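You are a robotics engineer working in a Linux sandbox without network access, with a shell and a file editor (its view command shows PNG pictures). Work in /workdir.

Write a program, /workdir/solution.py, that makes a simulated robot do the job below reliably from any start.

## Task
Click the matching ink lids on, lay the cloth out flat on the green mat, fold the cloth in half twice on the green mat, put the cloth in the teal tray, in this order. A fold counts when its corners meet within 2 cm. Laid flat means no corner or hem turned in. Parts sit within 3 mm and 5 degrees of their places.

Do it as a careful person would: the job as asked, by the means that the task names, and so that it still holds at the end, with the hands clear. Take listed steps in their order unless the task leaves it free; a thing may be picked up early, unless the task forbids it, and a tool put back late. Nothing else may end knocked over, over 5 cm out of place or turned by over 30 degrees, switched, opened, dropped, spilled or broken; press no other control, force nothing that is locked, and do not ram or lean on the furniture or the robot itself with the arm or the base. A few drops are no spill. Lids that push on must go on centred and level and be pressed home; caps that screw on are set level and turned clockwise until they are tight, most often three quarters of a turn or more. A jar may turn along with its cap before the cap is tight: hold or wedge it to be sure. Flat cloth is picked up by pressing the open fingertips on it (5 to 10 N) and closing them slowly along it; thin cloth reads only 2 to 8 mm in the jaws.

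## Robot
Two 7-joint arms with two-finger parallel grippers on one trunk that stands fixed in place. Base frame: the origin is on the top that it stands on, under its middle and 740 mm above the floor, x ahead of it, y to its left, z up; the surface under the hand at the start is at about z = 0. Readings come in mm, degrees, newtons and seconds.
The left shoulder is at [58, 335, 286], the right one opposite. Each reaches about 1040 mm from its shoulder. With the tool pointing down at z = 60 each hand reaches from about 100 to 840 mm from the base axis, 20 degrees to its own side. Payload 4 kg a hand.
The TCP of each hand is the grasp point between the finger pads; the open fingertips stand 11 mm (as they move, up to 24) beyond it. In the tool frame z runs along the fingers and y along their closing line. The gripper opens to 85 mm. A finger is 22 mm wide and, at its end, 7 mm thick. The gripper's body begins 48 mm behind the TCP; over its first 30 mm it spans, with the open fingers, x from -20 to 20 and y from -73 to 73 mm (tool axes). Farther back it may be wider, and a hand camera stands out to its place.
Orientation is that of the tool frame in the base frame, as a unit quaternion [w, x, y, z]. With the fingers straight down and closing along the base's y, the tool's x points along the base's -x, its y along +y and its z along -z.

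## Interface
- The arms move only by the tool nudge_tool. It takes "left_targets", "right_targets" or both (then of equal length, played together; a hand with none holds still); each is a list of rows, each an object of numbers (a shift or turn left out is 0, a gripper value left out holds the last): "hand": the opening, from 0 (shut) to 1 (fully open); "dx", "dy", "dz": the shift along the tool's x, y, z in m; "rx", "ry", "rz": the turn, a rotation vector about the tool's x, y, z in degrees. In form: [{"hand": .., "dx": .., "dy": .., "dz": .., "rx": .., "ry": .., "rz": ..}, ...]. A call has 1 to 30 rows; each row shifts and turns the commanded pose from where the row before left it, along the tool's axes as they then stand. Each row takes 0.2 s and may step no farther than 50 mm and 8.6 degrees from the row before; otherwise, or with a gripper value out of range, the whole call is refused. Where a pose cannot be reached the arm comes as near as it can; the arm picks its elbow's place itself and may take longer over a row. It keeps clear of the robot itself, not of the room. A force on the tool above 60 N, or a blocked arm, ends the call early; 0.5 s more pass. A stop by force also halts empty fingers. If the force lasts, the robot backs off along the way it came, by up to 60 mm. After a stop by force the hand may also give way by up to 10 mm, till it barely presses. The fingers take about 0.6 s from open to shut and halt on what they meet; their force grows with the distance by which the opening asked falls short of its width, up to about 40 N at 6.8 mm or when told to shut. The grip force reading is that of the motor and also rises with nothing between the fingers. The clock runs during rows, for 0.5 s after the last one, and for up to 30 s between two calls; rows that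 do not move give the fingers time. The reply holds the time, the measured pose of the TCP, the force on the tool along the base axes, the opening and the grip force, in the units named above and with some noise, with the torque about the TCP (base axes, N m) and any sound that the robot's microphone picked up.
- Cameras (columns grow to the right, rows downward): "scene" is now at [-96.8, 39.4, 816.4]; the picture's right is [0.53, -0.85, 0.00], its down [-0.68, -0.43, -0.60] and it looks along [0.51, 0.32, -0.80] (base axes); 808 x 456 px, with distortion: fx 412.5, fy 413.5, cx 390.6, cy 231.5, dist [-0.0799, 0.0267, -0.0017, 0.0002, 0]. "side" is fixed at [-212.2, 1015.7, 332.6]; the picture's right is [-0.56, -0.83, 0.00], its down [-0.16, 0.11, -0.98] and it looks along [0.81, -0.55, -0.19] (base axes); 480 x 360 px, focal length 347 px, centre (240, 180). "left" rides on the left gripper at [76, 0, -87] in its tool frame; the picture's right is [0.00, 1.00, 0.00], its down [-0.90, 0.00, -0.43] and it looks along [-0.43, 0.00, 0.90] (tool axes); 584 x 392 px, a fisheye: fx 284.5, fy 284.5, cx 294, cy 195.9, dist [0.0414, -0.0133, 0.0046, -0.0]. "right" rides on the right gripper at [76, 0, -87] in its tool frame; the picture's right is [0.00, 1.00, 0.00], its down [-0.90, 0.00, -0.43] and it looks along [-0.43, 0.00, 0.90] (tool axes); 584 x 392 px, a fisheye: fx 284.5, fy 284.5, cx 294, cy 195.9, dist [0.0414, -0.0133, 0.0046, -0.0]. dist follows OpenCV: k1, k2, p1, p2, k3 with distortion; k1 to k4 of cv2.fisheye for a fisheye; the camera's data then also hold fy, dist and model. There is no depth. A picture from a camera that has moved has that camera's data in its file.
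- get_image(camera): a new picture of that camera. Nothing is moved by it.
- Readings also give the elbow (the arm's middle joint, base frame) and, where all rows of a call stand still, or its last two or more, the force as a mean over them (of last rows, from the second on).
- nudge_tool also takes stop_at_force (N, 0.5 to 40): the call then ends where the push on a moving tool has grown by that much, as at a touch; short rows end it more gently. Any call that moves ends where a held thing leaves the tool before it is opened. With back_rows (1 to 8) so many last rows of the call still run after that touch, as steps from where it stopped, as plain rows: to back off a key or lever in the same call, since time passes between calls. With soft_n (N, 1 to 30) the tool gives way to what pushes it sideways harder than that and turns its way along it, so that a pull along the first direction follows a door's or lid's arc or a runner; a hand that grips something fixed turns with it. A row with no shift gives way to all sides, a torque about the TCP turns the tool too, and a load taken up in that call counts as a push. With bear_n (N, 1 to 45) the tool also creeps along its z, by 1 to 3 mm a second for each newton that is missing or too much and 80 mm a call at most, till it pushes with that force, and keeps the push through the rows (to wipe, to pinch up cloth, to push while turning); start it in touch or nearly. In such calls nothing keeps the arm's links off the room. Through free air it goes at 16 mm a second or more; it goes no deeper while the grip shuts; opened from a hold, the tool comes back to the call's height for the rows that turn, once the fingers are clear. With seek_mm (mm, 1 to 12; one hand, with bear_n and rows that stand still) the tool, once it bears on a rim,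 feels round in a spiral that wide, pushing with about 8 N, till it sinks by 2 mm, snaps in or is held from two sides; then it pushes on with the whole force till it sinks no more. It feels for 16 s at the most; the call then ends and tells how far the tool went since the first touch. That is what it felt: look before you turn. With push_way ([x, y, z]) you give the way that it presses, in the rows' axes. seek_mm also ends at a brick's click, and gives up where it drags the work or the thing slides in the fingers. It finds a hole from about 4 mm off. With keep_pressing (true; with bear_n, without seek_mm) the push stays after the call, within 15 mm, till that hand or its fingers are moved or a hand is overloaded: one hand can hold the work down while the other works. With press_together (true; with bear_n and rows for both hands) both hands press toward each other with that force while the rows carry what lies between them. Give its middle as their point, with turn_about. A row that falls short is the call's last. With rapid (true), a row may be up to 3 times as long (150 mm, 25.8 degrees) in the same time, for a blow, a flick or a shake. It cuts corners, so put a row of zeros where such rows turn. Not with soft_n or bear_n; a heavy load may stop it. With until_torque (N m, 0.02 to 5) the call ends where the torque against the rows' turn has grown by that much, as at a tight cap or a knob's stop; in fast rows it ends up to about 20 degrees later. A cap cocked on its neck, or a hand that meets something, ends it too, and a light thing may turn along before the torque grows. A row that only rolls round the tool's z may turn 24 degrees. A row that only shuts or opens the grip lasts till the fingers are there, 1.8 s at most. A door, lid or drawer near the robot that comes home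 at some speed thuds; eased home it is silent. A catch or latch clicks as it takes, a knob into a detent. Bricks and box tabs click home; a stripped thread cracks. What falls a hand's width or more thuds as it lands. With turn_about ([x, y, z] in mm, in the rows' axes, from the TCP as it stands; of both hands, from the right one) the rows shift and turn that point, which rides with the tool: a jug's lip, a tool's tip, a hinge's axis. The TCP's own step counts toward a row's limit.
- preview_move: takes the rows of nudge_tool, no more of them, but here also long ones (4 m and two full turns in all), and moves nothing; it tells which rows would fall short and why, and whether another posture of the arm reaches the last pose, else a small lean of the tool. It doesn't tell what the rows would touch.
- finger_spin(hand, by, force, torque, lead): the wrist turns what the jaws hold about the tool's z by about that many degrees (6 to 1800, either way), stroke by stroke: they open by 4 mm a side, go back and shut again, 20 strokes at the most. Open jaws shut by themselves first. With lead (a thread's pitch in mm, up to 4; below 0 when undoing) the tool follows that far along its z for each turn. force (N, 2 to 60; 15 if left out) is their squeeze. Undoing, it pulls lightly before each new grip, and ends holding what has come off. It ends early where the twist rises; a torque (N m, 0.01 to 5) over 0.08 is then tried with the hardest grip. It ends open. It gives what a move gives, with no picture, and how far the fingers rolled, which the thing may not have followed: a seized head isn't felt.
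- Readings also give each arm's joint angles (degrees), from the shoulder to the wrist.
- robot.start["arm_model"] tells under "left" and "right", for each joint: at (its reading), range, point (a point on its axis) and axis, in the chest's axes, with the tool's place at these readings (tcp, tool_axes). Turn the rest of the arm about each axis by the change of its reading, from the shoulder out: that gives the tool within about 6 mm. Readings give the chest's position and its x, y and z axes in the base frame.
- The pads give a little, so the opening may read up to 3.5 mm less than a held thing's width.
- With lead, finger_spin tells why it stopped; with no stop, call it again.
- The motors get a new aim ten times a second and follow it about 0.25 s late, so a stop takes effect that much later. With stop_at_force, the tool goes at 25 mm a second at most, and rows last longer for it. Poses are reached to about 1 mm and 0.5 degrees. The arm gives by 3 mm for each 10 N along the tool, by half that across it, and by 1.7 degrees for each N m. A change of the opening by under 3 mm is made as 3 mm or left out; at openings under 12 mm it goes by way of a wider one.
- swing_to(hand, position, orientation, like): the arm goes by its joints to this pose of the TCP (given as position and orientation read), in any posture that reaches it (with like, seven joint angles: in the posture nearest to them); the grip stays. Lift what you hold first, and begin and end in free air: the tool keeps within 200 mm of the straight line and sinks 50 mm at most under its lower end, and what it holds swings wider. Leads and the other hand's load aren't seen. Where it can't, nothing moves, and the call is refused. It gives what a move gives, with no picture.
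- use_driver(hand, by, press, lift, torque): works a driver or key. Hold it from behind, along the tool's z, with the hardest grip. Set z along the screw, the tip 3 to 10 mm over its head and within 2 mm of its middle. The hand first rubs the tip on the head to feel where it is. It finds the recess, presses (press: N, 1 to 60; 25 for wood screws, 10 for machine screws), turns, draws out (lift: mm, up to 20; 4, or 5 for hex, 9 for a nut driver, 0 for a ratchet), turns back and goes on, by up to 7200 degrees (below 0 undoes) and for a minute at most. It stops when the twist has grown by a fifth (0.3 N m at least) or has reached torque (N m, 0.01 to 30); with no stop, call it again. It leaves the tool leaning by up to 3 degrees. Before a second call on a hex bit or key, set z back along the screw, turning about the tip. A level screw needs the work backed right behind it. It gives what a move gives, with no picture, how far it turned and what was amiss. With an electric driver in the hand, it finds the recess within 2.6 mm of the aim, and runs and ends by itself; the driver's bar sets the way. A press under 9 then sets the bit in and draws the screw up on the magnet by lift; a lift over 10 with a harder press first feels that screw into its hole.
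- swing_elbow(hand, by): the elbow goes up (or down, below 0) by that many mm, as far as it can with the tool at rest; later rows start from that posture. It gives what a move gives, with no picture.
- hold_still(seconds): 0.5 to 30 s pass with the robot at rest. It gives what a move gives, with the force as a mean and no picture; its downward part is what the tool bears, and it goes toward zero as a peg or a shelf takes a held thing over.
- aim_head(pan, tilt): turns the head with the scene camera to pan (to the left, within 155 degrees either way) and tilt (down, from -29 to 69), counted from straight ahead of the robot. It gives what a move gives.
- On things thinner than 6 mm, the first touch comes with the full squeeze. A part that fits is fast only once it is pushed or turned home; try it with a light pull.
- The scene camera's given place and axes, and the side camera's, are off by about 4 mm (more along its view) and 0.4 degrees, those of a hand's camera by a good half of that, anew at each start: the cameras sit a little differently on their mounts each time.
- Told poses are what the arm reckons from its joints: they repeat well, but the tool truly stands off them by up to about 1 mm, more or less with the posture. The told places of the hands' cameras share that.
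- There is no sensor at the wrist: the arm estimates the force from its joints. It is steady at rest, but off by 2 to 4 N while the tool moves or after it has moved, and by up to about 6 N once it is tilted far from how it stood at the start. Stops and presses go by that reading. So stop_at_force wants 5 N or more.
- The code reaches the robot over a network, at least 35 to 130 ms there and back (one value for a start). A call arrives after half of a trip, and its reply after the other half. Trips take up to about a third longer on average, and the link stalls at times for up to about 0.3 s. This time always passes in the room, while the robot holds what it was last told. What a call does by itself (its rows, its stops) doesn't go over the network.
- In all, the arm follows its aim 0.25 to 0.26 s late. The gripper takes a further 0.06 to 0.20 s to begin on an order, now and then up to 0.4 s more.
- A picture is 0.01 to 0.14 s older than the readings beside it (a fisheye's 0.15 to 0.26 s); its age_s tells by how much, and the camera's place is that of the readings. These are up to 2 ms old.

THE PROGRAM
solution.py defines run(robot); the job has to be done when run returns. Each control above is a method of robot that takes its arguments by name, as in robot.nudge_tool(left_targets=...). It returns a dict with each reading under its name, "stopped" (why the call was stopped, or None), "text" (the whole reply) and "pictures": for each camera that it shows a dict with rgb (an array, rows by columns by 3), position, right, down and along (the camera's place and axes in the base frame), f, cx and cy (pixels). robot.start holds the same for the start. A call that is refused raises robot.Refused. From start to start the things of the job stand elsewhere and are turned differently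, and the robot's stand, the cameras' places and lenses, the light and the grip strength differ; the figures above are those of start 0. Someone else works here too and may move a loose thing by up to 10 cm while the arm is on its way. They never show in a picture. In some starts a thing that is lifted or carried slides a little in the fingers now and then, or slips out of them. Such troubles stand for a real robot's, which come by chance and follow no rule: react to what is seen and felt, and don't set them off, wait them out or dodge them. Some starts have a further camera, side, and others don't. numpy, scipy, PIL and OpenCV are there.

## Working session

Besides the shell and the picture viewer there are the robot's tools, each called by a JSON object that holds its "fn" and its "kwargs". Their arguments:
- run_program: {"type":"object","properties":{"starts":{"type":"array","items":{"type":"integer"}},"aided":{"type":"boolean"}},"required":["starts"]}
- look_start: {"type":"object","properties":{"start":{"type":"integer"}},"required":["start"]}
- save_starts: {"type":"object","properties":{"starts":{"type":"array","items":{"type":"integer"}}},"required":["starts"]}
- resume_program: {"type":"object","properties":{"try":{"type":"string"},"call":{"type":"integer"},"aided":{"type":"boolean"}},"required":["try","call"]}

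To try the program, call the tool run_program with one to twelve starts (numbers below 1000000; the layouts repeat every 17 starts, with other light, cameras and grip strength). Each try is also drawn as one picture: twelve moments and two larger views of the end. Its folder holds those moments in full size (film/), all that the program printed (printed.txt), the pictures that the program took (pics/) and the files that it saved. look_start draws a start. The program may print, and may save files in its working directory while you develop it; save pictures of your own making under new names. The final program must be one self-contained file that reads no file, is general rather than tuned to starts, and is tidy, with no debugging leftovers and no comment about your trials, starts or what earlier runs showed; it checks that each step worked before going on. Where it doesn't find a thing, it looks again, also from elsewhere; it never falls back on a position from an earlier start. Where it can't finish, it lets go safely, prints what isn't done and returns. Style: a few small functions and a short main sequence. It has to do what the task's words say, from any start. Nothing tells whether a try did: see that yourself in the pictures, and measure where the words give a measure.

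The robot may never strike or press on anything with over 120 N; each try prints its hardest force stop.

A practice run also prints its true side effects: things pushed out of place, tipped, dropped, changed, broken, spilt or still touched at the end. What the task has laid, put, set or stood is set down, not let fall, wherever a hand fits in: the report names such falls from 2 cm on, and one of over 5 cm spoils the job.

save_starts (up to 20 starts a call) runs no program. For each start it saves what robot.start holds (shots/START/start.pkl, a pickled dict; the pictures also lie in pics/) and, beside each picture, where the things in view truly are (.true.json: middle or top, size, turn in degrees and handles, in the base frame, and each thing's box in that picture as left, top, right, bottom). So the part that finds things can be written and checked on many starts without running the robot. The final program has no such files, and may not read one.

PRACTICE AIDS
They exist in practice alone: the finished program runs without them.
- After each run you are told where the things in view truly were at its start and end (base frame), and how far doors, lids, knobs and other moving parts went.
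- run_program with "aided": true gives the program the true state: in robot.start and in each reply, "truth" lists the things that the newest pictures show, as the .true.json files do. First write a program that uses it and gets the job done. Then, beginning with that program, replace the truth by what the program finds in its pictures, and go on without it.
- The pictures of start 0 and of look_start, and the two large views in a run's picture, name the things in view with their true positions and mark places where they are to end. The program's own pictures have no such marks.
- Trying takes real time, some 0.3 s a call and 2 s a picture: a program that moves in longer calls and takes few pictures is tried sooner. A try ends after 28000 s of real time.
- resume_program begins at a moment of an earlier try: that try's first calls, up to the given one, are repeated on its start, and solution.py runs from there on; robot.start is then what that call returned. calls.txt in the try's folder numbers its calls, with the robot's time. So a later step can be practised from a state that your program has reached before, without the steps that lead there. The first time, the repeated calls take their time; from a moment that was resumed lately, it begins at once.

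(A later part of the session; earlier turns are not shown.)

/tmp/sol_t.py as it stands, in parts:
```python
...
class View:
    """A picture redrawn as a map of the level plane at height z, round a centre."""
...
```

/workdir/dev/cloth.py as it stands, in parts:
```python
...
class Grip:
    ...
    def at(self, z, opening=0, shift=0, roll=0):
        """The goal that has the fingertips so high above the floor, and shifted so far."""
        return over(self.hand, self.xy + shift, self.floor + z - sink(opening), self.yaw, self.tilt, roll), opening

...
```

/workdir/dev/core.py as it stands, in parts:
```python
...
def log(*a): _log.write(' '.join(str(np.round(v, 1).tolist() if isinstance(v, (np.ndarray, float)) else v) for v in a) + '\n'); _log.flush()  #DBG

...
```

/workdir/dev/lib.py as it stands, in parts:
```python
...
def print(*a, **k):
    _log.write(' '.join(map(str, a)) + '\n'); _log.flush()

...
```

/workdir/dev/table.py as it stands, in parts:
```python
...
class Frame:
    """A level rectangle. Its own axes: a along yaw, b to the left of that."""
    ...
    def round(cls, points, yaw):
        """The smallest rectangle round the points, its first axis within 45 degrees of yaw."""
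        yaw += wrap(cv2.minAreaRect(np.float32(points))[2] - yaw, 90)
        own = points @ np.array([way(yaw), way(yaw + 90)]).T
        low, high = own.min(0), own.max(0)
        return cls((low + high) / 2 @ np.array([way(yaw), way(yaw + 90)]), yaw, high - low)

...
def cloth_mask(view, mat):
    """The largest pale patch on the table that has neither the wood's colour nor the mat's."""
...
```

```bash
cd /workdir; cat dev/vision.py dev/lids.py; cat dev/m2.py dev/w10.py dev/w13.py; ls runs | tail -5
```

```text
# ---------------------------------------------------------------- seeing

HUES = {'red': (-28, 28, 0.28), 'green': (-143, -100, 0.12), 'blue': (115, 185, 0.12),
        'mat': (-178, -143, 0.2), 'wood': (-100, -32, 0.17)}   # from, to, least saturation


def project(picture, points):
    """The pixels at which a picture shows these points; NaN for those behind the camera."""
    rays = np.asarray(points, float) - picture['position']
    x, y, z = (rays @ np.asarray(picture[axis]) for axis in ('right', 'down', 'along'))
    k = list(picture.get('dist', [0] * 5))
    z = np.where(z > 1, z, np.nan)
    if picture.get('model') == 'fisheye':
        r = np.hypot(x, y) + 1e-9
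        t = np.arctan2(r, z)
        scale = t * np.polyval([*k[3::-1], 1], t * t) / r
        u, v = x * scale, y * scale
    else:
        x, y = x / z, y / z
        r2 = np.where(x * x + y * y < 3, x * x + y * y, np.nan)
        scale = np.polyval([k[4], k[1], k[0], 1], r2)
        u = x * scale + 2 * k[2] * x * y + k[3] * (r2 + 2 * x * x)
        v = y * scale + 2 * k[3] * x * y + k[2] * (r2 + 2 * y * y)
    return picture['cx'] + picture['f'] * u, picture['cy'] + picture.get('fy', picture['f']) * v


class View:
    """A picture redrawn as a map of the level plane at height z, round a centre."""

    def __init__(self, picture, centre, half, z, grain=1.0):
        self.eye, self.z, self.grain = np.asarray(picture['position'], float), z, grain
        self.origin = np.asarray(centre[:2], float) - half
        ticks = np.arange(0, 2 * half, grain)
        self.xy = self.origin + np.dstack(np.meshgrid(ticks, ticks))
        u, v = project(picture, np.dstack([self.xy, np.full(self.xy.shape[:2], z)]))
        u, v = (np.nan_to_num(c, nan=-9).astype(np.float32) for c in (u, v))
        rgb = cv2.GaussianBlur(picture['rgb'].astype(np.float32), (0, 0), 0.6)
        self.rgb = cv2.remap(rgb, u, v, cv2.INTER_LINEAR)
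        self.seen = (u > 1) & (v > 1) & (u < rgb.shape[1] - 2) & (v < rgb.shape[0] - 2)
        if picture.get('model') == 'fisheye':
            du, dv = (u - picture['cx']) / picture['f'], (v - picture['cy']) / picture['f']
            self.seen &= (np.hypot(du, dv) < 1.03) & ((dv < 0.11) | ((abs(du) < 0.28) & (dv < 0.5)))
        r, self.light, b = np.moveaxis(np.log(self.rgb + 4), 2, 0)
        self.redness, self.blueness = r - self.light, b - self.light

    def coloured(self, name):
        low, high, least = HUES[name]
        hue = np.degrees(np.arctan2(self.blueness, self.redness))
        return (self.seen & ((hue - low) % 360 < high - low) & (self.rgb.max(2) > 25)
                & (np.hypot(self.redness, self.blueness) > least))

    def disc(self, diameter):
        return cv2.getStructuringElement(cv2.MORPH_ELLIPSE, (int(diameter / self.grain) | 1,) * 2)

    def tidied(self, mask, bridge, least):
        """The mask without gaps under bridge mm and without parts thinner than least mm."""
        mask = cv2.morphologyEx(mask.astype(np.uint8), cv2.MORPH_CLOSE, self.disc(bridge))
        return cv2.morphologyEx(mask, cv2.MORPH_OPEN, self.disc(least)) > 0

    def blobs(self, mask, smallest, largest):
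        """The connected parts of a mask whose area in square mm is in the range, large ones first."""
        labels, count = ndimage.label(mask)
        areas = np.bincount(labels.ravel(), minlength=count + 1) * self.grain ** 2
        return [labels == i for i in np.argsort(-areas) if i and smallest <= areas[i] <= largest]

    def at(self, mask, xy):
        """The values of a map at these places."""
        col, line = np.moveaxis((np.asarray(xy) - self.origin) / self.grain, -1, 0)
        return ndimage.map_coordinates(mask.astype(np.float32), [np.atleast_1d(line), np.atleast_1d(col)], order=1)

    def drawn(self, xy, z):
        """Where the map shows a point that is at height z."""
        return self.eye[:2] + (xy - self.eye[:2]) * (self.eye[2] - self.z) / (self.eye[2] - z)

    def inside(self, points):
        """How far each place of the map lies within the hull of the points, in mm."""
        hull = cv2.convexHull(np.float32(points))[:, 0]
        sides = np.roll(hull, -1, 0) - hull
        inward = sides[:, ::-1] * [-1, 1] / (np.linalg.norm(sides, axis=1, keepdims=True) + 1e-9)
        return (self.xy @ inward.T - (hull * inward).sum(1)).min(2)


def rectangle(centre, yaw, length, width):
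    return np.array([centre + a * length / 2 * way(yaw) + b * width / 2 * way(yaw + 90)
                     for a, b in ((1, 1), (-1, 1), (-1, -1), (1, -1))])


# ---------------------------------------------------------------- the ink lids

COLOURS = ('red', 'green', 'blue')
LID = ((39, 0), (39, 16))                    # outlines as squares: side and height, mm
PAD = ((39, 10), (39, 17), (29, 25.5))
LID_ON_PAD = ((39, 10), (39, 33))
BLOCK = (190, 56)
PAD_PITCH = 65
PAD_RISE = 17                                # a seated lid is this much higher than a lying one


class Ink:
    """The places of the pads and of the loose lids, by colour."""

    def __init__(self, pads, lids):
        self.pads, self.lids = pads, lids
        first, last = max(combinations(pads.values(), 2), key=lambda ends: gap(*ends))
        self.middle, self.yaw = (first + last) / 2, heading(last - first)

    def from_block(self, points):
        """How far points lie outside the block, in mm; below 0 on it."""
        over = np.abs((points - self.middle) @ np.array([way(self.yaw), way(self.yaw + 90)]).T) - (95, 28)
        return over.max(-1)

    def room(self, points, colour):
        """How near the points come to the block or to a lid of another colour."""
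        others = [gap(points, xy).min() - 24 for c, xy in self.lids.items() if c != colour]
        return min([self.from_block(points).min(), *others])


def colour_spots(view, colour):
    """The middle of each patch of an ink colour, and how clearly it shows the dark rim of a pad."""
    lines = cv2.morphologyEx(np.log(view.rgb.max(2) + 4), cv2.MORPH_BLACKHAT, view.disc(11))
    patches = view.blobs(view.tidied(view.tidied(view.coloured(colour), 1, 3), 7, 13), 450, 4200)
    inner = lambda middle: gap(view.xy, middle) < 17
    middles = [view.xy[patch].mean(0) for patch in patches]
    return [(middle, np.percentile(lines[inner(middle)], 92)) for middle in middles]


def row_misfit(spots):
    """How far three spots are from being the row of pads, in mm."""
    first, middle, last = min(((a, b, c) for i in range(3) for a, b, c in [np.roll(spots, i, 0)]),
                              key=lambda r: gap((r[0] + r[2]) / 2, r[1]))
    return gap((first + last) / 2, middle) + abs(gap(first, last) - 2 * PAD_PITCH) / 2


def ink_things(picture, z=17):
    """The pads and lids that a picture shows, or None if it doesn't show the row of pads."""
    view = View(picture, (450, 350), 400, z, 1.5)
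    spots = [colour_spots(view, colour) for colour in COLOURS]
    cost = lambda three: row_misfit([s[0] for s in three]) - 10 * min(sum(s[1] for s in three), 1)
    pads = min(product(*spots), key=cost, default=None)
    if pads is None or row_misfit([s[0] for s in pads]) > 14:
        return None
    lids = {colour: min((s for s in found if s is not pad), key=lambda s: gap(s[0], pad[0]))[0]
            for colour, found, pad in zip(COLOURS, spots, pads) if len(found) > 1}
    return Ink({colour: pad[0] for colour, pad in zip(COLOURS, pads)}, lids)


def fit_square(picture, colour, near, shape):
    """Place and yaw of the thing of this colour and shape that a close picture shows near a place."""
    view = View(picture, near, 60, shape[-1][1], 1.0)
    patches = view.blobs(view.tidied(view.coloured(colour), 7, 9), 500, 4200)
    if not patches:
        return None
    patch = view.inside(view.xy[min(patches, key=lambda p: gap(view.xy[p].mean(0), near))]) > -0.5
    other = np.any([view.coloured(name) for name in HUES if name != colour], 0)
    votes = patch * 1.0 - (other & ~patch) - 0.15 * ~patch

    def cover(p):
        corners = [view.drawn(rectangle(p[:2], p[2], side, side), z) for side, z in shape]
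        return np.clip(view.inside(np.vstack(corners)) / 1.5 + 0.5, 0, 1)

    loss = lambda p: -(cover(p) * votes).sum()
    start = min((np.r_[view.xy[patch].mean(0), yaw] for yaw in range(0, 90, 10)), key=loss)
    best = optimize.minimize(loss, start, method='Nelder-Mead', options={
        'initial_simplex': start + np.vstack([np.zeros(3), np.diag([3, 3, 6])]), 'xatol': 0.1, 'fatol': 0.2}).x
    covered = cover(best) > 0.5
    fit_square.q = ((covered & patch).sum() / covered.sum(), (covered & patch).sum() / patch.sum(), view.seen[covered].mean())  #DBG
    log('   fit', colour, best, np.round(fit_square.q, 2).tolist())  #DBG
    whole = view.seen[covered].mean() > 0.97 and (covered & patch).sum() > 0.5 * covered.sum()
    return (best[:2], best[2]) if whole else None


def find_ink(arms, colour=None):
    """Look for the pads, and for the lid of a colour, from one place after another."""
    found = None
    for xy, z, yaw in (((450, 420), 260, 20), ((470, 300), 280, -10), ((400, 480), 230, 50)):
        arms.go(L, raised(arms.aim[L], 130), pose(xy, z, yaw))
        for camera in ('scene', L):
            ink = ink_things(arms.look(camera))
            log('   ink', ink and (np.round(list(ink.pads.values())).tolist(), {c: np.round(v).tolist() for c, v in ink.lids.items()}))  #DBG
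            if ink and colour in (None, *ink.lids):
                return ink
            found = ink or found
    if not found:
        raise Trouble('the ink pads cannot be found')
    return found


def raised(p, z):
    return np.array([*p[:2], max(p[2], z), *p[3:]])


def lid_pose(xy, rise, yaw, tilt):
    """The pose of a hand that holds a lid whose foot is at the height rise."""
    return pose(xy, rise + 10 + 11 * abs(np.sin(np.radians(tilt))), yaw, tilt, beyond=15)


def lid_grasp(ink, colour, xy, yaws):
    """The yaw at the lid, the yaw at its pad and the tilt for both: in reach, with room for the fingers."""
    options = []
    for yaw, pad_yaw in product(yaws, (ink.yaw, ink.yaw + 180)):
        fingers = np.vstack([rectangle(xy + side * way(yaw + 90), yaw, 22, 9) for side in (-31, 31)])
        tilt = next((t for t in range(0, -36, -1) if reaches(L, lid_pose(xy, 0, yaw, t))
                     and reaches(L, lid_pose(ink.pads[colour], PAD_RISE, pad_yaw, t))), None)
        if tilt is not None:
            tight = max(0, 5 - ink.room(fingers, colour))
            options.append((3 * tight - tilt + 0.05 * (abs(wrap(yaw - 20)) + abs(wrap(pad_yaw - 20))), yaw, pad_yaw, tilt))
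    if not options:
        raise Trouble(f'the {colour} lid lies out of reach')
    return min(options)[1:]


def close_look(arms, colour, shape, xy, yaw, tilt):
    """Hover short of a place and fit the square thing there, from a second spot if need be."""
    for back, aside in ((42, 0), (30, 20), (55, -20)):
        if not arms.go(L, lid_pose(xy - back * way(yaw) + aside * way(yaw + 90), 45, yaw, tilt)):
            raise Trouble(f'the hand was stopped near the {colour} lid or pad')
        found = fit_square(arms.look(L), colour, xy, shape)
        if found:
            return found
    raise Trouble(f'the {colour} lid or pad is no longer where it was')


def pick_lid(arms, ink, colour):
    """Take the lid by two sides; returns the yaw and tilt with which it goes on its pad."""
    xy = ink.lids.get(colour, ink.pads[colour])
    rise = 20 if ink.from_block(xy) < -5 else 0
    shape = [(side, z + rise) for side, z in LID]
    yaw, _, tilt = lid_grasp(ink, colour, xy, [heading(xy - SHOULDER[L][:2])])
    arms.go(L, (lid_pose(xy, 90, yaw, tilt), 52))
    for _ in range(4):
        seen, turn = close_look(arms, colour, shape, xy, yaw, tilt)
        better, pad_yaw, tilt = lid_grasp(ink, colour, seen, turn + 90 * np.arange(4))
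        steady = gap(seen, xy) < 8 and abs(wrap(better - yaw)) < 8
        xy, yaw = seen, better
        if steady:
            break
    arms.go(L, lid_pose(xy, rise + 24, yaw, tilt))
    if not arms.go(L, lid_pose(xy, rise, yaw, tilt), step=5, stop_at_force=9):
        arms.go(L, arms.aim[L] + [0, 0, 2, 0, 0, 0])
    arms.go(L, (arms.aim[L], 0))
    if not holds_lid(arms):
        raise Trouble(f'the {colour} lid was missed')
    return pad_yaw, tilt


def holds_lid(arms):
    return 35 < arms.opening(L) < 43


def carry_lid(arms, xy, yaw, tilt):
    """Carry the lid low, just clear of the other things."""
    above = lid_pose(xy, 45, yaw, tilt)
    arms.go(L, raised(arms.aim[L], above[2]), above, step=30)
    if not holds_lid(arms):
        raise Trouble('a lid slipped from the fingers')


def press_lid(arms, xy, yaw, tilt):
    """Lower the lid onto its pad, feel for the fit and press; true if it clicked home."""
    arms.go(L, lid_pose(xy, 38, yaw, tilt), lid_pose(xy, PAD_RISE + 13, yaw, tilt), step=15)
    arms.heard = ''
    arms.go(L, lid_pose(xy, PAD_RISE - 3, yaw, tilt), step=2, stop_at_force=6)
    downward = attitude(yaw, tilt).inv().apply([0, 0, -1]).tolist()
    entered = lambda: arms.pose(L)[2] < lid_pose(xy, PAD_RISE + 5, yaw, tilt)[2]
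    plain, seek = {}, {'seek_mm': 6}
    for manner in (plain, seek, plain) if entered() or 'snap' in arms.heard else (seek, plain):
        arms.nudge({L: [{}] * 8}, bear_n=20, push_way=downward, **manner)
        arms.ease(L)
        if 'snap' in arms.heard:
            return True
    return False


def set_lid_aside(arms, ink, colour, yaw, tilt):
    """Put the lid down on a free spot beside the block, where it settles level."""
    spots = [ink.middle + a * way(ink.yaw) + b * way(ink.yaw + 90) for a in (0, -50, 50) for b in (-75, 75)]
    spot = max(spots, key=lambda xy: (reaches(L, lid_pose(xy, 0, yaw, tilt)), wrap(heading(xy - ink.middle) - 45) > 0,
                                      ink.room(xy[None], colour)))
    carry_lid(arms, spot, yaw, tilt)
    arms.go(L, lid_pose(spot, 0, yaw, tilt), step=5, stop_at_force=6)


def put_lid_on(arms, colour):
    ink = find_ink(arms, colour)
    yaw, tilt = pick_lid(arms, ink, colour)
    pad = ink.pads[colour]
    try:
        for _ in range(2):
            carry_lid(arms, pad - 42 * way(yaw), yaw, tilt)
            pad, turn = close_look(arms, colour, PAD, pad, yaw, tilt)
            yaw += wrap(turn - yaw, 90)
            if holds_lid(arms) and press_lid(arms, pad, yaw, tilt):
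                return
        raise Trouble(f'the {colour} lid did not click')
    except Trouble:
        if holds_lid(arms):
            set_lid_aside(arms, ink, colour, yaw, tilt)
        raise


def let_go_of_lid(arms):
    arms.go(L, (arms.aim[L], 54))
    arms.go(L, raised(arms.aim[L], 100))


def put_lids_on(arms):
    for colour in COLOURS:
        for tries_left in range(5, -1, -1):
            try:
                put_lid_on(arms, colour)
                break
            except Trouble as trouble:
                log('TROUBLE', trouble)  #DBG
                if not tries_left:
                    raise
            finally:
                let_go_of_lid(arms)
    return find_ink(arms)


# ---------------------------------------------------------------- the job

P = {}
def run(robot):
    arms = Arms(robot)
    pick = lambda *v: v[arms.rng.integers(len(v))]
    P.update(passes=6, rounds=6, inset=18, opening=46, slack=pick(6, 14), tilt=25, release=60, peek=True, zL=7, leanL=15, open1=38, in1R=24, in1L=14, runup=410, span1=pick(235, 260),
             short=pick(19, 24), grip2=pick(36, 56), z2=17, lean2=45, apex=0.37, tol1=16, tol2=22)
    P['show'] = ('slack', 'span1', 'short', 'grip2')
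    log('PARAM', P)
    try:
        arms.move({L: pose((450, 420), 260, 20), R: PARKED})
        ink = put_lids_on(arms)
        log('STAGE LIDS', arms.reading['time_s'])
        mat = find_green(arms, 'mat', way(45) * 850, 2, (300, 460))
        edge = find_edge(arms, mat)
        home = find_block(arms, ink.middle)
        cloth = find_cloth(arms, mat, mat.at(-300, -130), 430, 8)
        block = clear_mat(arms, mat, home, cloth)
        for _ in range(2):
            cloth = lay_flat(arms, mat, block, cloth)
            report(arms, 'STAGE FLAT')
            packet = fold_twice(arms, mat, edge, cloth)
            if packet:
                break
            cloth = find_cloth(arms, mat, mat.middle)
        else:
            raise Trouble('the cloth is not folded')
        put_in_tray(arms, mat, packet)
        if block is not home:
            move_block(arms, find_block(arms, block.middle), home.middle)
        log('STAGE DONE', arms.reading['time_s'])
    except Trouble as t:
        log('FAILED', t, arms.reading['time_s'])


P = dict(passes=6, rounds=6, inset=18, opening=46, slack=10, tilt=25, release=60, peek=True, zL=7, leanL=15, open1=38, in1R=24, in1L=14, runup=410, span1=250,
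             short=21, grip2=40, z2=17, lean2=45, apex=0.37, tol1=16, tol2=22)
def run(robot):
    arms = Arms(robot); arms.look('scene')
    mat = find_green(arms, 'mat', way(45) * 850, 2, (300, 460))
    edge = find_edge(arms, mat)
    cloth, flat = smooth(arms, mat, find_cloth(arms, mat, mat.middle))
    report(arms, 'STAGE FLAT')
    packet = fold_twice(arms, mat, edge, cloth)
    if packet: put_in_tray(arms, mat, packet)


def run(robot):
    arms = Arms(robot); arms.look('scene')
    mat = Frame(np.array(arms.truth['green mat']['top'][:2]), 45, (380, 360))
    cloth = find_cloth(arms, mat, mat.at(-80, 40), 330, 8)
    put_in_tray(arms, mat, Frame.round(cloth.outline, mat.yaw))
106_start6
107_start6
108_start6
109_start6
110_start6
```

```bash
cd /workdir; ls runs/110_start6 runs/109_start6 | head -120; grep -n "picture\|NOTE\|GRIP\|STAGE\|VERDICT" runs/110_start6/log.txt | cut -c1-220 | head -40; cat dev/load.py dev/stage.py
```

```text
runs/109_start6:
calls.txt
film
film.png
log.txt
look001_scene.pkl
look003_left.pkl
look005_left.pkl
look007_left.pkl
look009_left.pkl
look014_side.pkl
look019_left.pkl
look029_left.pkl
look034_side.pkl
look039_left.pkl
look041_left.pkl
look042_side.pkl
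look044_left.pkl
look046_left.pkl
look055_left.pkl
look056_side.pkl
pics
printed.txt
solution.py

runs/110_start6:
calls.txt
film
film.png
log.txt
look001_scene.pkl
look003_left.pkl
look005_left.pkl
look007_left.pkl
look012_left.pkl
look018_left.pkl
look019_side.pkl
look021_left.pkl
look023_left.pkl
look030_left.pkl
look035_left.pkl
look036_side.pkl
look038_left.pkl
look040_left.pkl
look045_left.pkl
look049_left.pkl
look051_left.pkl
look053_left.pkl
look055_left.pkl
look057_left.pkl
pics
printed.txt
solution.py
1:[1] picture scene [[692.0, 474.0, 14.0], [688.0, 474.0, 12.0], [696.0, 471.0, 4.0], [686.0, 485.0, 14.0]] 0.3 22.0
3:[3] picture left [[692.0, 474.0, 14.0], [688.0, 474.0, 12.0], [696.0, 471.0, 4.0], [686.0, 485.0, 14.0]] 0.3 22.0
6:[5] picture left [[692.0, 474.0, 14.0], [688.0, 474.0, 12.0], [696.0, 471.0, 4.0], [686.0, 485.0, 14.0]] 0.3 22.0
9:[7] picture left [[692.0, 474.0, 14.0], [688.0, 474.0, 12.0], [696.0, 471.0, 4.0], [686.0, 485.0, 14.0]] 0.3 22.0
14:NOTE [-0.7, 0.0, 1.0]
16:[12] picture left [[700.0, 471.0, 17.0], [694.0, 469.0, 13.0], [701.0, 466.0, 4.0], [686.0, 487.0, 14.0]] 0.3 24.0
17:GRIP 2.2
18:NOTE tow 63.7 140.1 [115.2, 14.6]
24:[18] picture left [[884.0, 612.0, 17.0], [882.0, 618.0, 13.0], [883.0, 614.0, 6.0], [908.0, 635.0, 15.0]] 0.3 36.0
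26:STAGE TRAY [[226, -67, 17], [228, -62, 13], [226, -65, 6], [259, -68, 15]] pairs [33.0, 8.0] all 34 open 0.3
27:[19] picture side [[884.0, 612.0, 17.0], [882.0, 618.0, 13.0], [883.0, 614.0, 6.0], [908.0, 635.0, 15.0]] 0.3 36.0
28:NOTE tray 1.0
29:VERDICT [165.5, 145.3] [180.4, 161.3, 179.8, 185.6] [35.1, -4.2, 34.5, 20.2] 23.9 29.6 39.1
31:[21] picture left [[884.0, 612.0, 17.0], [882.0, 618.0, 13.0], [883.0, 614.0, 6.0], [908.0, 635.0, 15.0]] 0.3 36.0
34:[23] picture left [[884.0, 612.0, 17.0], [882.0, 618.0, 13.0], [883.0, 614.0, 6.0], [908.0, 635.0, 15.0]] 0.3 36.0
41:NOTE [-1.8, -2.3, 2.4]
44:[30] picture left [[950.0, 646.0, 17.0], [950.0, 652.0, 13.0], [950.0, 648.0, 6.0], [976.0, 653.0, 16.0]] 0.3 22.0
45:GRIP 25.5
50:[35] picture left [[994.0, 642.0, 17.0], [994.0, 648.0, 13.0], [994.0, 644.0, 6.0], [1020.0, 650.0, 16.0]] 0.3 22.0
52:STAGE TRAY [[325, -124, 17], [329, -120, 13], [326, -122, 6], [349, -136, 16]] pairs [27.0, 8.0] all 28 open 0.3
53:[36] picture side [[994.0, 642.0, 17.0], [994.0, 648.0, 13.0], [994.0, 644.0, 6.0], [1020.0, 650.0, 16.0]] 0.3 22.0
54:NOTE tray 65.2
55:VERDICT [185.8, 201.2] [125.8, 166.5, 83.9, 164.1] [-60.0, -34.7, -101.9, -37.1] 5.7 24.9 20.7
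57:[38] picture left [[994.0, 642.0, 17.0], [994.0, 648.0, 13.0], [994.0, 644.0, 6.0], [1020.0, 650.0, 16.0]] 0.3 22.0
60:[40] picture left [[994.0, 642.0, 17.0], [994.0, 648.0, 13.0], [994.0, 644.0, 6.0], [1020.0, 650.0, 16.0]] 0.3 22.0
65:NOTE [-1.7, -1.1, 0.8]
67:[45] picture left [[994.0, 642.0, 17.0], [994.0, 648.0, 13.0], [994.0, 644.0, 6.0], [1020.0, 650.0, 16.0]] 0.3 22.0
68:GRIP 0.0
72:[49] picture left [[994.0, 642.0, 17.0], [994.0, 648.0, 13.0], [994.0, 644.0, 6.0], [1020.0, 650.0, 16.0]] 0.3 22.0
74:[51] picture left [[994.0, 642.0, 17.0], [994.0, 648.0, 13.0], [994.0, 644.0, 6.0], [1020.0, 650.0, 16.0]] 0.3 22.0
76:[53] picture left [[994.0, 642.0, 17.0], [994.0, 648.0, 13.0], [994.0, 644.0, 6.0], [1020.0, 650.0, 16.0]] 0.3 22.0
78:[55] picture left [[994.0, 642.0, 17.0], [994.0, 648.0, 13.0], [994.0, 644.0, 6.0], [1020.0, 650.0, 16.0]] 0.3 22.0
80:[57] picture left [[994.0, 642.0, 17.0], [994.0, 648.0, 13.0], [994.0, 644.0, 6.0], [1020.0, 650.0, 16.0]] 0.3 22.0
import os,glob,json,sys
os.chdir('/tmp')
exec(''.join(open('/workdir/dev/'+f).read() for f in ('core.py','vision.py','lids.py','table.py','cloth.py')))
os.chdir('/workdir')
# python3 dev/stage.py RUN SIZE 'from-regex' 'to-regex' [starts] : one row per start, looks between two log marks (last occurrence of from)
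import pickle,cv2,numpy as np,sys,glob,re
sys.path.insert(0,'/workdir/dev'); from geo import project
from top import top
run,S,a,b=sys.argv[1],int(sys.argv[2]),sys.argv[3],sys.argv[4]
dirs=[f'runs/{run}_start{s}' for s in sys.argv[5].split(',')] if len(sys.argv)>5 and sys.argv[5]!='-' else sorted(glob.glob(f'runs/{run}_*'),key=lambda d:int(d.split('start')[1]))
half=int(sys.argv[6]) if len(sys.argv)>6 else 190
back=int(sys.argv[7]) if len(sys.argv)>7 else 1
def crop(f):
    pic,truth,rd=pickle.load(open(f,'rb')); c=truth['cloth']
    if f.endswith(('left.pkl','right.pkl')):
        if pic['position'][2]>300: return cv2.resize(top(f,half,2*half/S),(S,S))
        im=pic['rgb'][:,:,::-1].copy(); uv=project(pic,np.array(c['own_corners'],float))
        for i,q in enumerate(uv):
            if np.all(np.abs(q)<2000): pt=tuple(q.round().astype(int).tolist()); cv2.circle(im,pt,1,(0,0,255),-1)
        im=cv2.resize(im[110:350,174:414] if pic['position'][2]<190 else im[0:392,98:490],(S,S),interpolation=cv2.INTER_CUBIC)
    else:
        uv=project(pic,np.array(c['own_corners']+[c['centre']],float)); m=uv[-1]
        rr=max(np.abs(uv-m).max()*1.3,55); s=S/(2*rr)
        im=cv2.warpAffine(pic['rgb'][:,:,::-1],np.array([[s,0,S/2-s*m[0]],[0,s,S/2-s*m[1]]]),(S,S),flags=cv2.INTER_CUBIC)
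        for i,q in enumerate(uv[:4]):
            pt=tuple(((q-m)*s+S/2).astype(int).tolist()); cv2.circle(im,pt,2,(0,0,255),-1); cv2.putText(im,str(i),(pt[0]+4,pt[1]),0,0.45,(0,0,255),1)
    cv2.putText(im,f.split('/')[1][9:]+' '+f.split('look')[1][:-4],(4,14),0,0.45,(0,255,255),1); return im
rows=[]
for d in dirs:
    ls=open(d+'/log.txt').read().split('\n'); st=[i for i,l in enumerate(ls) if re.match(a,l)]
    if not st: continue
    i=st[0]; j=next((k for k in range(i+1,len(ls)) if re.match(b,ls[k])),len(ls))
    pics=[(k,m) for k,l in enumerate(ls) for m in [re.match(r'\[(\d+)\] picture (\w+)',l)] if m]
    pre=[m for k,m in pics if k<i]
    sel=(pre[-back:] if back else [])+[m for k,m in pics if i<=k<=j]
    rows.append([crop(f'{d}/look{int(m.group(1)):03d}_{m.group(2)}.pkl') for m in sel])
W=1800//S; n=min(max(map(len,rows)),W); per=max(1,W//n); blank=rows[0][0]*0
rows=[r[k:k+n] for r in rows for k in range(0,max(len(r),1),n)]
rows=[r+[blank]*(n-len(r)) for r in rows]
while len(rows)%per: rows.append([blank]*n)
cv2.imwrite('/tmp/a.png',np.vstack([np.hstack(sum(rows[i:i+per],[])) for i in range(0,len(rows),per)]))
```

```bash
cd /workdir; cat > /tmp/q.py <<'E'
exec(open('/workdir/dev/load.py').read())
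import re
ims=[]
fs=['runs/110_start6/look018_left.pkl','runs/109_start6/look055_left.pkl']
for d in sorted(glob.glob('runs/08[6-9]_*')+glob.glob('runs/09*')):
    if not os.path.exists(d+'/log.txt'): continue
    ls=open(d+'/log.txt').read().split('\n')
    for i,l in enumerate(ls):
        if l.startswith('STAGE TRAY'):
            m=[re.match(r'\[(\d+)\] picture left',x) for x in ls[:i]]; m=[x for x in m if x][-1]
            fs.append(f'{d}/look{int(m.group(1)):03d}_left.pkl')
print(fs)
for f in fs[:4]:
    pic,truth,rd=pickle.load(open(f,'rb'))
    mat=Frame(np.array(truth['green mat']['top'][:2]),45,(380,360))
    c=np.array(truth['cloth']['centre'][:2])
    v=View(pic,c,220,10,1.5)
    m=cloth_mask(v,mat)
    im=np.clip(v.rgb[:,:,::-1],0,255).astype(np.uint8).copy()
    im2=np.clip(np.dstack([v.blueness*300+128,v.light*0+128,v.redness*300+128]),0,255).astype(np.uint8)
    cs=cv2.findContours(m.astype(np.uint8),cv2.RETR_EXTERNAL,cv2.CHAIN_APPROX_NONE)[0]
    cv2.drawContours(im2,cs,-1,(0,0,255),1)
    ims.append(cv2.resize(np.vstack([im[::-1],im2[::-1]]),None,fx=1.5,fy=1.5))
    t=truth['teal tray']; print(t)
    tf=Frame(np.array(t['top'][:2]),45,(204,224))
    for name,xy in (('cloth',c),('floor',tf.at(80,0)),('floor2',tf.at(0,95)),('floor3',tf.at(0,-95)),('mat',mat.at(150,0))):
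        print(name,np.round([v.at(v.redness,xy)[0],v.at(v.blueness,xy)[0],v.at(v.light,xy)[0]],2))
cv2.imwrite('/tmp/a.png',np.hstack(ims))
E
python3 /tmp/q.py
```

```text
['runs/110_start6/look018_left.pkl', 'runs/109_start6/look055_left.pkl', 'runs/088_start8/look041_left.pkl']
{'name': 'teal tray', 'centre': [897.0, 734.0, 13.0], 'size': [210.0, 230.0, 25.0], 'yaw': -132.0, 'tilt': 0, 'foot_top_z': [0.0, 25.0]}Traceback (most recent call last):
  File "/tmp/q.py", line 25, in <module>
    tf=Frame(np.array(t['top'][:2]),45,(204,224))
                      ~^^^^^^^
KeyError: 'top'
```

View /tmp/a.png

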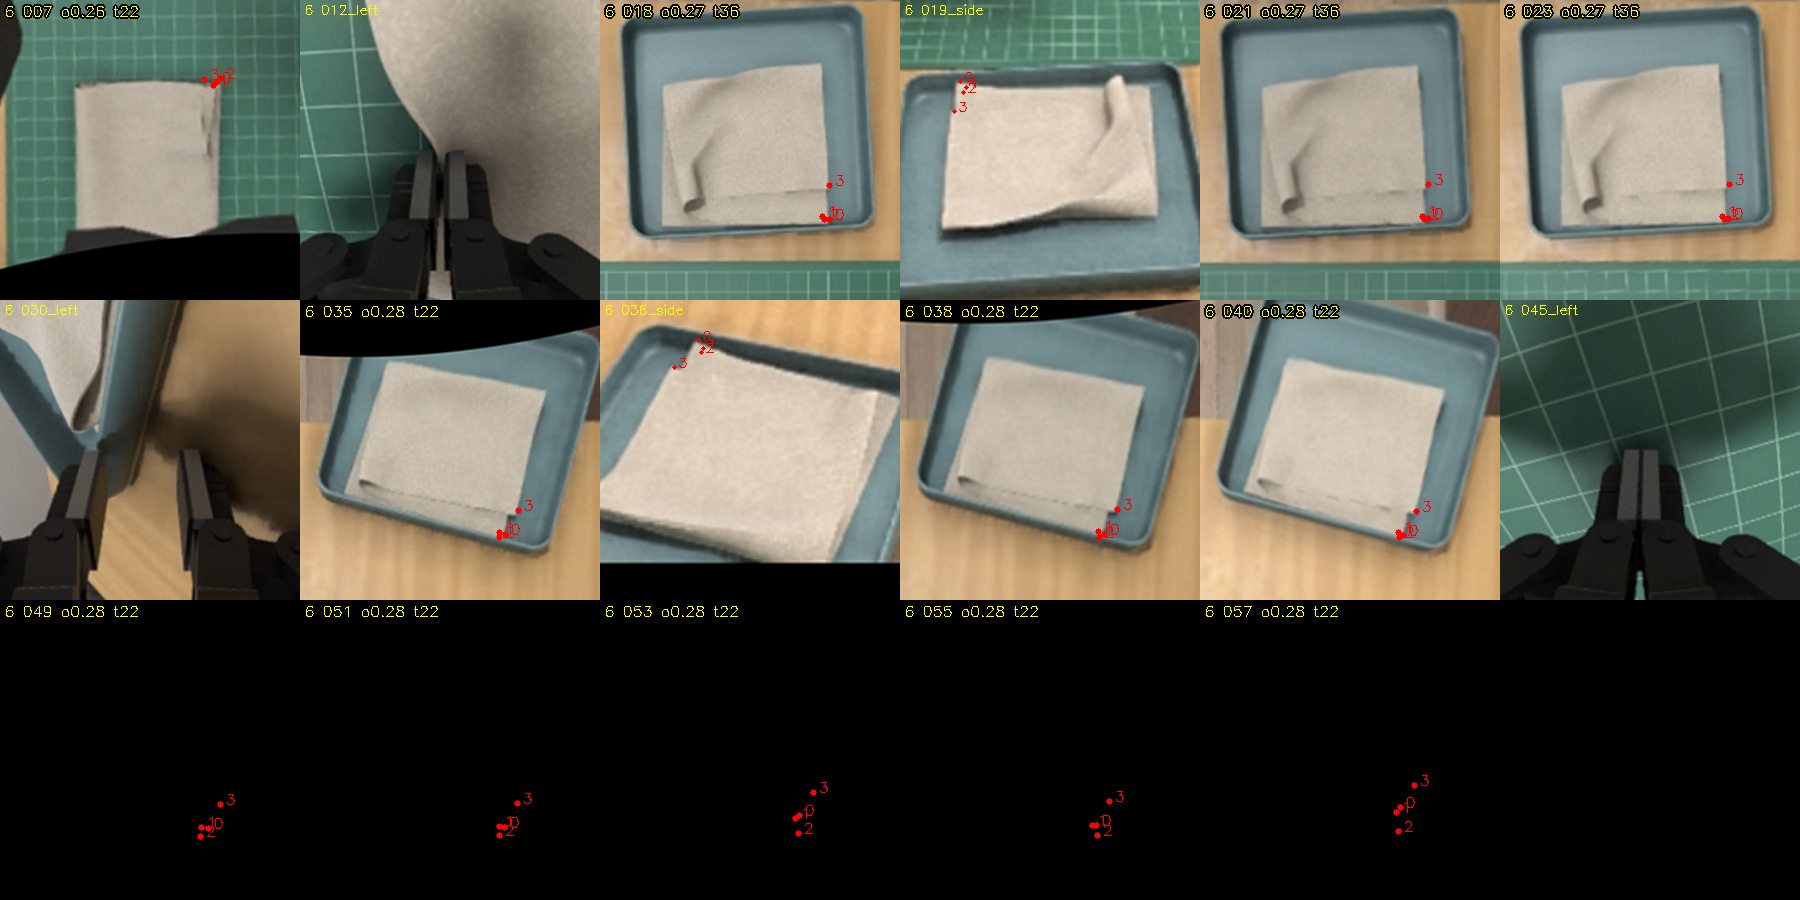

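```bash
cd /workdir; sed -i "s/tf=Frame(np.array(t\['top'\]\[:2\])/tf=Frame(np.array(t['centre'][:2])/" /tmp/q.py; python3 /tmp/q.py; for r in 088_start8 109_start6; do awk '/^def on_crease/,/^def bend/' runs/$r/solution.py; awk '/^def slide_into_tray/,/^def put_in_tray/' runs/$r/solution.py; grep "NOTE\|GRIP\|STAGE\|VERDICT" runs/$r/log.txt | cut -c1-200; done
```

```text
['runs/110_start6/look018_left.pkl', 'runs/109_start6/look055_left.pkl', 'runs/088_start8/look041_left.pkl']
{'name': 'teal tray', 'centre': [897.0, 734.0, 13.0], 'size': [210.0, 230.0, 25.0], 'yaw': -132.0, 'tilt': 0, 'foot_top_z': [0.0, 25.0]}
cloth [ 0.05 -0.09  5.25]
floor [-0.15  0.02  4.99]
floor2 [-0.13  0.02  5.02]
floor3 [-0.17  0.02  4.96]
mat [-0.37 -0.14  4.85]
{'name': 'teal tray', 'centre': [897.0, 734.0, 13.0], 'size': [210.0, 230.0, 25.0], 'yaw': -132.0, 'tilt': 0, 'foot_top_z': [0.0, 25.0]}
cloth [ 0.05 -0.09  5.3 ]
floor [-0.15  0.02  5.04]
floor2 [-0.13  0.02  5.12]
floor3 [-0.17  0.02  4.97]
mat [-0.37 -0.14  4.88]
{'name': 'teal tray', 'centre': [893.0, 745.0, 13.0], 'size': [210.0, 230.0, 25.0], 'yaw': -135.0, 'tilt': 0, 'foot_top_z': [0.0, 25.0]}
cloth [ 0.02 -0.1   5.21]
floor [-0.07 -0.06  4.98]
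floor2 [-0.18  0.01  4.94]
floor3 [-0.23  0.01  4.87]
mat [-0.41 -0.15  4.81]
def on_crease(xy, z, bar, opening=0):
    """The goal for the left hand at a crease that runs along bar, with the cloth to its right."""
    return {L: held(L, xy, z, bar, 0, 15, opening)}


def take_crease(arms, xy, bar):
    """Close the fingertips on a crease, just above the mat, so that they hold all layers."""
    arms.move(*(on_crease(xy, z, bar, 44) for z in (110, 40, 5)), step=25)
    arms.insist(*(on_crease(xy, z, bar, opening) for z, opening in ((5, 36), (5, 28), (6, 20), (7, 0), (7, 0))))
    log('GRIP', arms.opening(L))  #DBG
    return arms.opening(L) > 1


def tow(arms, mat, frame, hitch, turn, b, z):
    """Draw the lying cloth round a bend, like a trailer, till the place that is held is at b; returns that place."""
    arm, ahead, inward = gap(hitch, frame.middle), heading(hitch - frame.middle), np.sign(turn) * 90
    length = arm + frame.size @ frame.size / 12 / arm
    place = lambda t, radius: hitch + length * (way(ahead + t) - way(ahead)) - radius * (way(ahead + t + inward) - way(ahead + inward))
    radius = np.interp(b, [mat.own(place(turn, r))[1] for r in (20, 400)], (20, 400))
    log('NOTE tow', radius, length, mat.own(place(turn, radius)))  #DBG
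    arms.insist(*(on_crease(place(t, radius), z, frame.yaw + t) for t in np.linspace(0, turn, 13)), step=25)
    return place(turn, radius)


def tow_to_edge(arms, mat, strip, edge):
    """Turn the strip across the mat, so that its left end juts over the table's edge."""
    hitch, bar = strip.at(*strip.size / 2 - (22, 8)), mat.yaw + 90
    if take_crease(arms, hitch, strip.yaw):
        hitch = tow(arms, mat, strip, hitch, bar - strip.yaw, edge + 6, 10)
        arms.insist(on_crease(hitch, 10, bar, 20))
        arms.insist(on_crease(hitch + 10 * way(bar + 90), 40, bar, 20), step=15)
    let_go(arms, [L], 20)


def edgewise(xy, z, bar, lean, opening=0):
    """The goal for the left hand with the middle of its fingertips at xy, z, leant so far to the left of bar."""
    yaw, pitch, roll = (Rotation.from_rotvec(np.r_[way(bar), 0] * -lean, degrees=True) * attitude(bar, 15)).as_euler('ZYX', degrees=True)
    return {L: (pose(xy, z, yaw, -pitch, wrap(roll - 180)), opening)}


def fold_second(arms, mat, strip, length, edge):
    """Take both layers of the jutting end by their faces and turn it over like a page."""
    out = way(strip.yaw + 90)
    right = strip.at(strip.size[0] / 2 - 62, -strip.size[1] / 2)
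    along = lambda b: right + out * (b - mat.own(right)[1]) / (out @ mat.axes[1])
    at = lambda b, z=0, opening=38, lean=85: edgewise(along(b), z, strip.yaw, lean, opening)
    arms.move(at(edge + 55, 150, lean=40), at(edge + 50, 40), at(edge + 45), at(edge + 14))
    arms.move(at(edge - 12), step=2, stop_at_force=6)
    touched = mat.own(arms.tip(L)[:2])[1]
    log('NOTE touch', touched, edge, arms.reading[L + '_force'], arms.reading['stopped'])  #DBG
    start = along(touched + 6)
    right = right + (touched + P['tipoff'] - edge) * out
    depth = length - gap(start, right)
    goal = right + (0.8 * depth + 4) * out
    arms.insist(at(touched + 6), *(at(touched + 6, 0, opening) for opening in (25, 15, 0, 0)))
    log('GRIP', arms.opening(L), 'depth', depth)  #DBG
    if arms.opening(L) < 1:
        arms.move(at(edge + 50), at(edge + 55, 150, lean=40))
        return
    page = lambda t: edgewise(goal + (start - goal) * (1 + np.cos(np.pi * t)) / 2, 18 * t + 0.37 * length * np.sin(np.pi * t), strip.yaw, 85 - 130 * t)
    arms.insist(*map(page, np.linspace(0, 1, 13)[1:]), step=18)
    arms.insist(edgewise(goal, 18, strip.yaw, -45, 18))
    arms.insist(edgewise(goal - 25 * out, 22, strip.yaw, -45, 18), edgewise(goal - 30 * out, 120, strip.yaw, -30, 18), step=15)


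def is_folded(cloth, times):
    """Whether the outline is the rectangle of the cloth folded so often."""
    corners = cloth.corners()
    sides = gap(corners, np.roll(corners, 1, 0))
    sizes = [size / (2, times) for size in (CLOTH, CLOTH[::-1])]
    off = min((sides - np.tile(np.roll(size, i), 2) for size in sizes for i in (0, 1)), key=lambda d: np.abs(d).max())
    bent = max(abs(cv2.pointPolygonTest(np.float32(corners), tuple(map(float, xy)), True)) for xy in cloth.outline[::3])
    log('VERDICT', times, sides, off, bent, gap(corners[0], corners[2]) - gap(corners[1], corners[3]), cloth.area / CLOTH.prod() * 100)  #DBG
    return np.abs(off).max() < 25 and bent < 20


# ---------------------------------------------------------------- into the tray

def slide_into_tray(arms, mat, tray, packet):
    """Take the packet by its second crease and draw it, lying, over the rim like a sledge."""
    nose, bar = packet.at(0, packet.size[1] / 2 - 8), tray.yaw - 90
    if not take_crease(arms, nose, packet.yaw):
        return let_go(arms, [L], 44)
    tow(arms, mat, packet, nose, bar - packet.yaw, mat.own(tray.middle)[1], 18)
    at = lambda a, z, opening=0: on_crease(tray.at(a, 0), z, bar, opening)
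    arms.insist(at(-170, 30), at(-140, 48), step=20)
    peek(arms, 'rim')  #DBG
    arms.insist(at(-40, 48), at(15, 35), at(38, 16), step=15)
    arms.insist(at(38, 16, 20))
    arms.insist(at(50, 35, 20), at(45, 100, 20), step=12)


P = dict(peek=True, in1R=20, in1L=14, tipoff=0)
def run(robot):
    arms = Arms(robot); arms.look('scene')
    mat = find_green(arms, 'mat', way(45) * 850, 2, (300, 460))
    tray = find_green(arms, 'tray', mat.at(300, 0), 26, (170, 270))
    edge = find_edge(arms, mat)
    cloth = find_cloth(arms, mat, mat.at(-30, -80), 400, 6)
    report(arms, 'STAGE STRIP'); is_folded(cloth, 1)
    strip = Frame.round(cloth.outline, mat.yaw)
    tow_to_edge(arms, mat, strip, edge)
    cloth = find_cloth(arms, mat, mat.at(-70, 90), 400, 6)
    report(arms, 'STAGE TOWED')
    fold_second(arms, mat, Frame.round(cloth.outline, mat.yaw), strip.size[0], edge)
    cloth = find_cloth(arms, mat, mat.at(-70, 40), 330, 8)
    report(arms, 'STAGE PACKET'); is_folded(cloth, 2)
    slide_into_tray(arms, mat, tray, Frame.round(cloth.outline, mat.yaw))
    look_down(arms, tray.middle, mat.yaw, 400)
    report(arms, 'STAGE TRAY'); arms.look('side')
def slide_into_tray(arms, mat, tray, packet):
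    """Take the packet by its second crease and draw it, lying, over the rim like a sledge."""
    nose, bar = packet.at(0, packet.size[1] / 2 - 8), tray.yaw - 90
    if not take_crease(arms, nose, packet.yaw):
        return let_go(arms, [L], 44)
    tow(arms, mat, packet, nose, bar - packet.yaw, mat.own(tray.middle)[1], 18)
    at = lambda a, z, opening=0: on_crease(tray.at(a, 0), z, bar, opening)
    arms.insist(at(-170, 30), at(-140, 48), step=20)
    peek(arms, 'rim')  #DBG
    arms.insist(at(-40, 48), at(15, 35), at(38, 16), step=15)
    arms.insist(at(38, 16, 20))
    arms.insist(at(50, 35, 20), at(45, 100, 20), step=12)


P = dict(peek=True, in1R=20, in1L=14, tipoff=0)
def run(robot):
    arms = Arms(robot); arms.look('scene')
    mat = find_green(arms, 'mat', way(45) * 850, 2, (300, 460))
    tray = find_green(arms, 'tray', mat.at(300, 0), 26, (170, 270))
    edge = find_edge(arms, mat)
    cloth = find_cloth(arms, mat, mat.at(-30, -80), 400, 6)
    report(arms, 'STAGE STRIP'); is_folded(cloth, 1)
    strip = Frame.round(cloth.outline, mat.yaw)
    tow_to_edge(arms, mat, strip, edge)
    cloth = find_cloth(arms, mat, mat.at(-70, 90), 400, 6)
    report(arms, 'STAGE TOWED')
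    fold_second(arms, mat, Frame.round(cloth.outline, mat.yaw), strip.size[0], edge)
    cloth = find_cloth(arms, mat, mat.at(-70, 40), 330, 8)
    report(arms, 'STAGE PACKET'); is_folded(cloth, 2)
    slide_into_tray(arms, mat, tray, Frame.round(cloth.outline, mat.yaw))
    look_down(arms, tray.middle, mat.yaw, 400)
    report(arms, 'STAGE TRAY'); arms.look('side')
STAGE STRIP [[116, -164, 5], [-158, -173, 10], [-161, -166, 5], [114, -158, 3]] pairs [7.0, 8.0] all 276 open 0.5
VERDICT 1 [159.2, 272.7, 158.1, 275.8] [3.2, -2.3, 2.1, 0.8] 3.7 -1.4 51.8
GRIP 2.0
NOTE tow 132.2 202.1 [-149.1, 228.2]
STAGE TOWED [[2, 244, -6], [7, -30, 9], [0, -34, 5], [1, 240, -6]] pairs [4.0, 9.0] all 278 open 0.5
NOTE touch 221.4 222.2 [0.1, 0.3, 2.8] stopped in row 10 (left hand): the force on the tool changed by as much as was asked; the commanded pose now lies on the row's line, as far along as the tool got
GRIP 2.3 depth 16.9
STAGE PACKET [[0, -61, 3], [6, -30, 3], [1, -33, 3], [5, -46, 6]] pairs [16.0, 6.0] all 31 open 0.3
VERDICT 2 [142.3, 141.2, 150.0, 159.1] [4.8, -14.8, 12.5, 3.1] 7.4 1.6 27.4
GRIP 3.5
NOTE tow 62.3 129.3 [111.5, 19.1]
STAGE TRAY [[251, -53, 8], [267, -58, 7], [269, -54, 5], [261, -56, 10]] pairs [10.0, 5.0] all 18 open 0.3
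def on_crease(xy, z, bar, opening=0):
    """The goal for the left hand at a crease that runs along bar, with the cloth to its right."""
    return {L: held(L, xy, z, bar, 0, 15, opening)}


def take_crease(arms, xy, bar):
    """Close the fingertips on a crease that stands up a little; failing that, push it up against the inner finger."""
    arms.move(on_crease(xy, 110, bar, 44), on_crease(xy, 36, bar, 44))
    if not arms.move(on_crease(xy, 4, bar, 44), step=5, stop_at_force=14):
        arms.go(L, (arms.aim[L] + [0, 0, 4, 0, 0, 0], 0))
        return arms.opening(L) > 1
    arms.insist(*(on_crease(xy, z, bar, opening) for z, opening in ((4, 36), (4, 28), (5, 20), (6, 0), (6, 0))))
    log('GRIP', arms.opening(L))  #DBG
    if arms.opening(L) < 1:
        at = lambda z, opening: {L: held(L, xy + (opening / 2 - 18) * way(bar + 90), z, bar, 0, 5, opening)}
        arms.move(at(25, 0), at(25, 46), at(8, 46), at(-1, 46), step=12)
        arms.insist(*(at(-1, opening) for opening in range(41, 10, -5)), at(2, 0), at(2, 0))
        log('GRIP', arms.opening(L))  #DBG
    return arms.opening(L) > 1


def leave_crease(arms):
    here = arms.aim[L]
    arms.insist({L: (here + [0, 0, 2, 0, 0, 0], 20)})
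    arms.insist({L: here + np.r_[11 * way(here[3] + 90), 25, 0, 0, 0]}, {L: here + np.r_[8 * way(here[3] + 90), 90, 0, 0, 0]}, step=15)


def bend(mat, frame, hitch, turn, b, z):
def slide_into_tray(arms, mat, tray, packet):
    """Take the packet by its second crease and draw it, lying, over the rim like a sledge."""
    nose, bar = packet.at(0, packet.size[1] / 2 - 8), tray.yaw - 90
    if take_crease(arms, nose, packet.yaw):
        stages = []
        if tray.outside(nose) > 60:
            stages, nose = bend(mat, packet, nose, bar - packet.yaw, mat.own(tray.middle)[1], 18)
        way_in = [(a, z) for a, z in ((-170, 30), (-140, 48), (-40, 48), (15, 35)) if a > tray.own(nose)[0] - 20] + [(38, 16)]
        arms.move(*stages, *(on_crease(tray.at(a, 0), z, bar) for a, z in way_in), step=18)
    leave_crease(arms)


def put_in_tray(arms, mat, packet):
STAGE FLAT [[110, -157, 3], [-163, -153, 9], [-166, 162, 3], [112, 160, 9]] pairs [274.0, 278.0] all 422 open 1.0
NOTE [[-5.2, -1.6, 11.5], [-2.6, -2.9, 12.8]]
GRIP [(3.3, np.float64(38.0)), (3.7, np.float64(10.0))]
STAGE STRIP [[112, -153, 4], [-154, -153, 8], [-167, -156, 4], [112, -149, 3]] pairs [4.0, 14.0] all 279 open 0.5
VERDICT [283.2, 162.3] [160.2, 271.6, 159.1, 276.9] [-2.0, -11.6, -3.2, -6.3] 6.1 -0.8 53.0
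NOTE strip 0.5 [282.7, 162.9] -293.8
GRIP 0.0
GRIP 3.0
NOTE tow 112.3 202.7 [-141.3, 225.5]
STAGE STRIP [[-3, 242, -11], [-9, -22, 8], [-7, -34, 4], [-5, 240, -13]] pairs [4.0, 13.0] all 276 open 0.5
VERDICT [231.4, 162.3] [223.8, 158.0, 228.0, 158.1] [-7.6, -4.2, -3.4, -4.2] 3.1 3.0 43.2
NOTE strip 89.1 [282.7, 162.7] 28.7
NOTE touch 219.0 222.5 [-0.3, 1.0, 2.8] stopped in row 13 (left hand): the force on the tool changed by as much as was asked; the commanded pose now lies on the row's line, as far along as the tool go
GRIP 3.0 depth 22.0
STAGE PACKET [[-8, -29, 14], [-11, -26, 12], [-7, -34, 4], [-4, -17, 14]] pairs [13.0, 12.0] all 20 open 0.3
VERDICT [141.3, 162.3] [138.0, 155.9, 143.4, 159.1] [-3.4, -6.3, 2.1, -3.2] 6.4 8.0 27.3
GRIP 1.9
NOTE tow 23.6 127.2 [65.7, 9.0]
STAGE TRAY [[229, -68, 17], [232, -68, 14], [229, -72, 6], [260, -66, 13]] pairs [31.0, 9.0] all 32 open 0.3
NOTE tray -5.4
VERDICT [165.5, 145.5] [177.5, 155.2, 179.4, 188.1] [32.0, -10.3, 34.0, 22.6] 23.5 22.7 39.9
```

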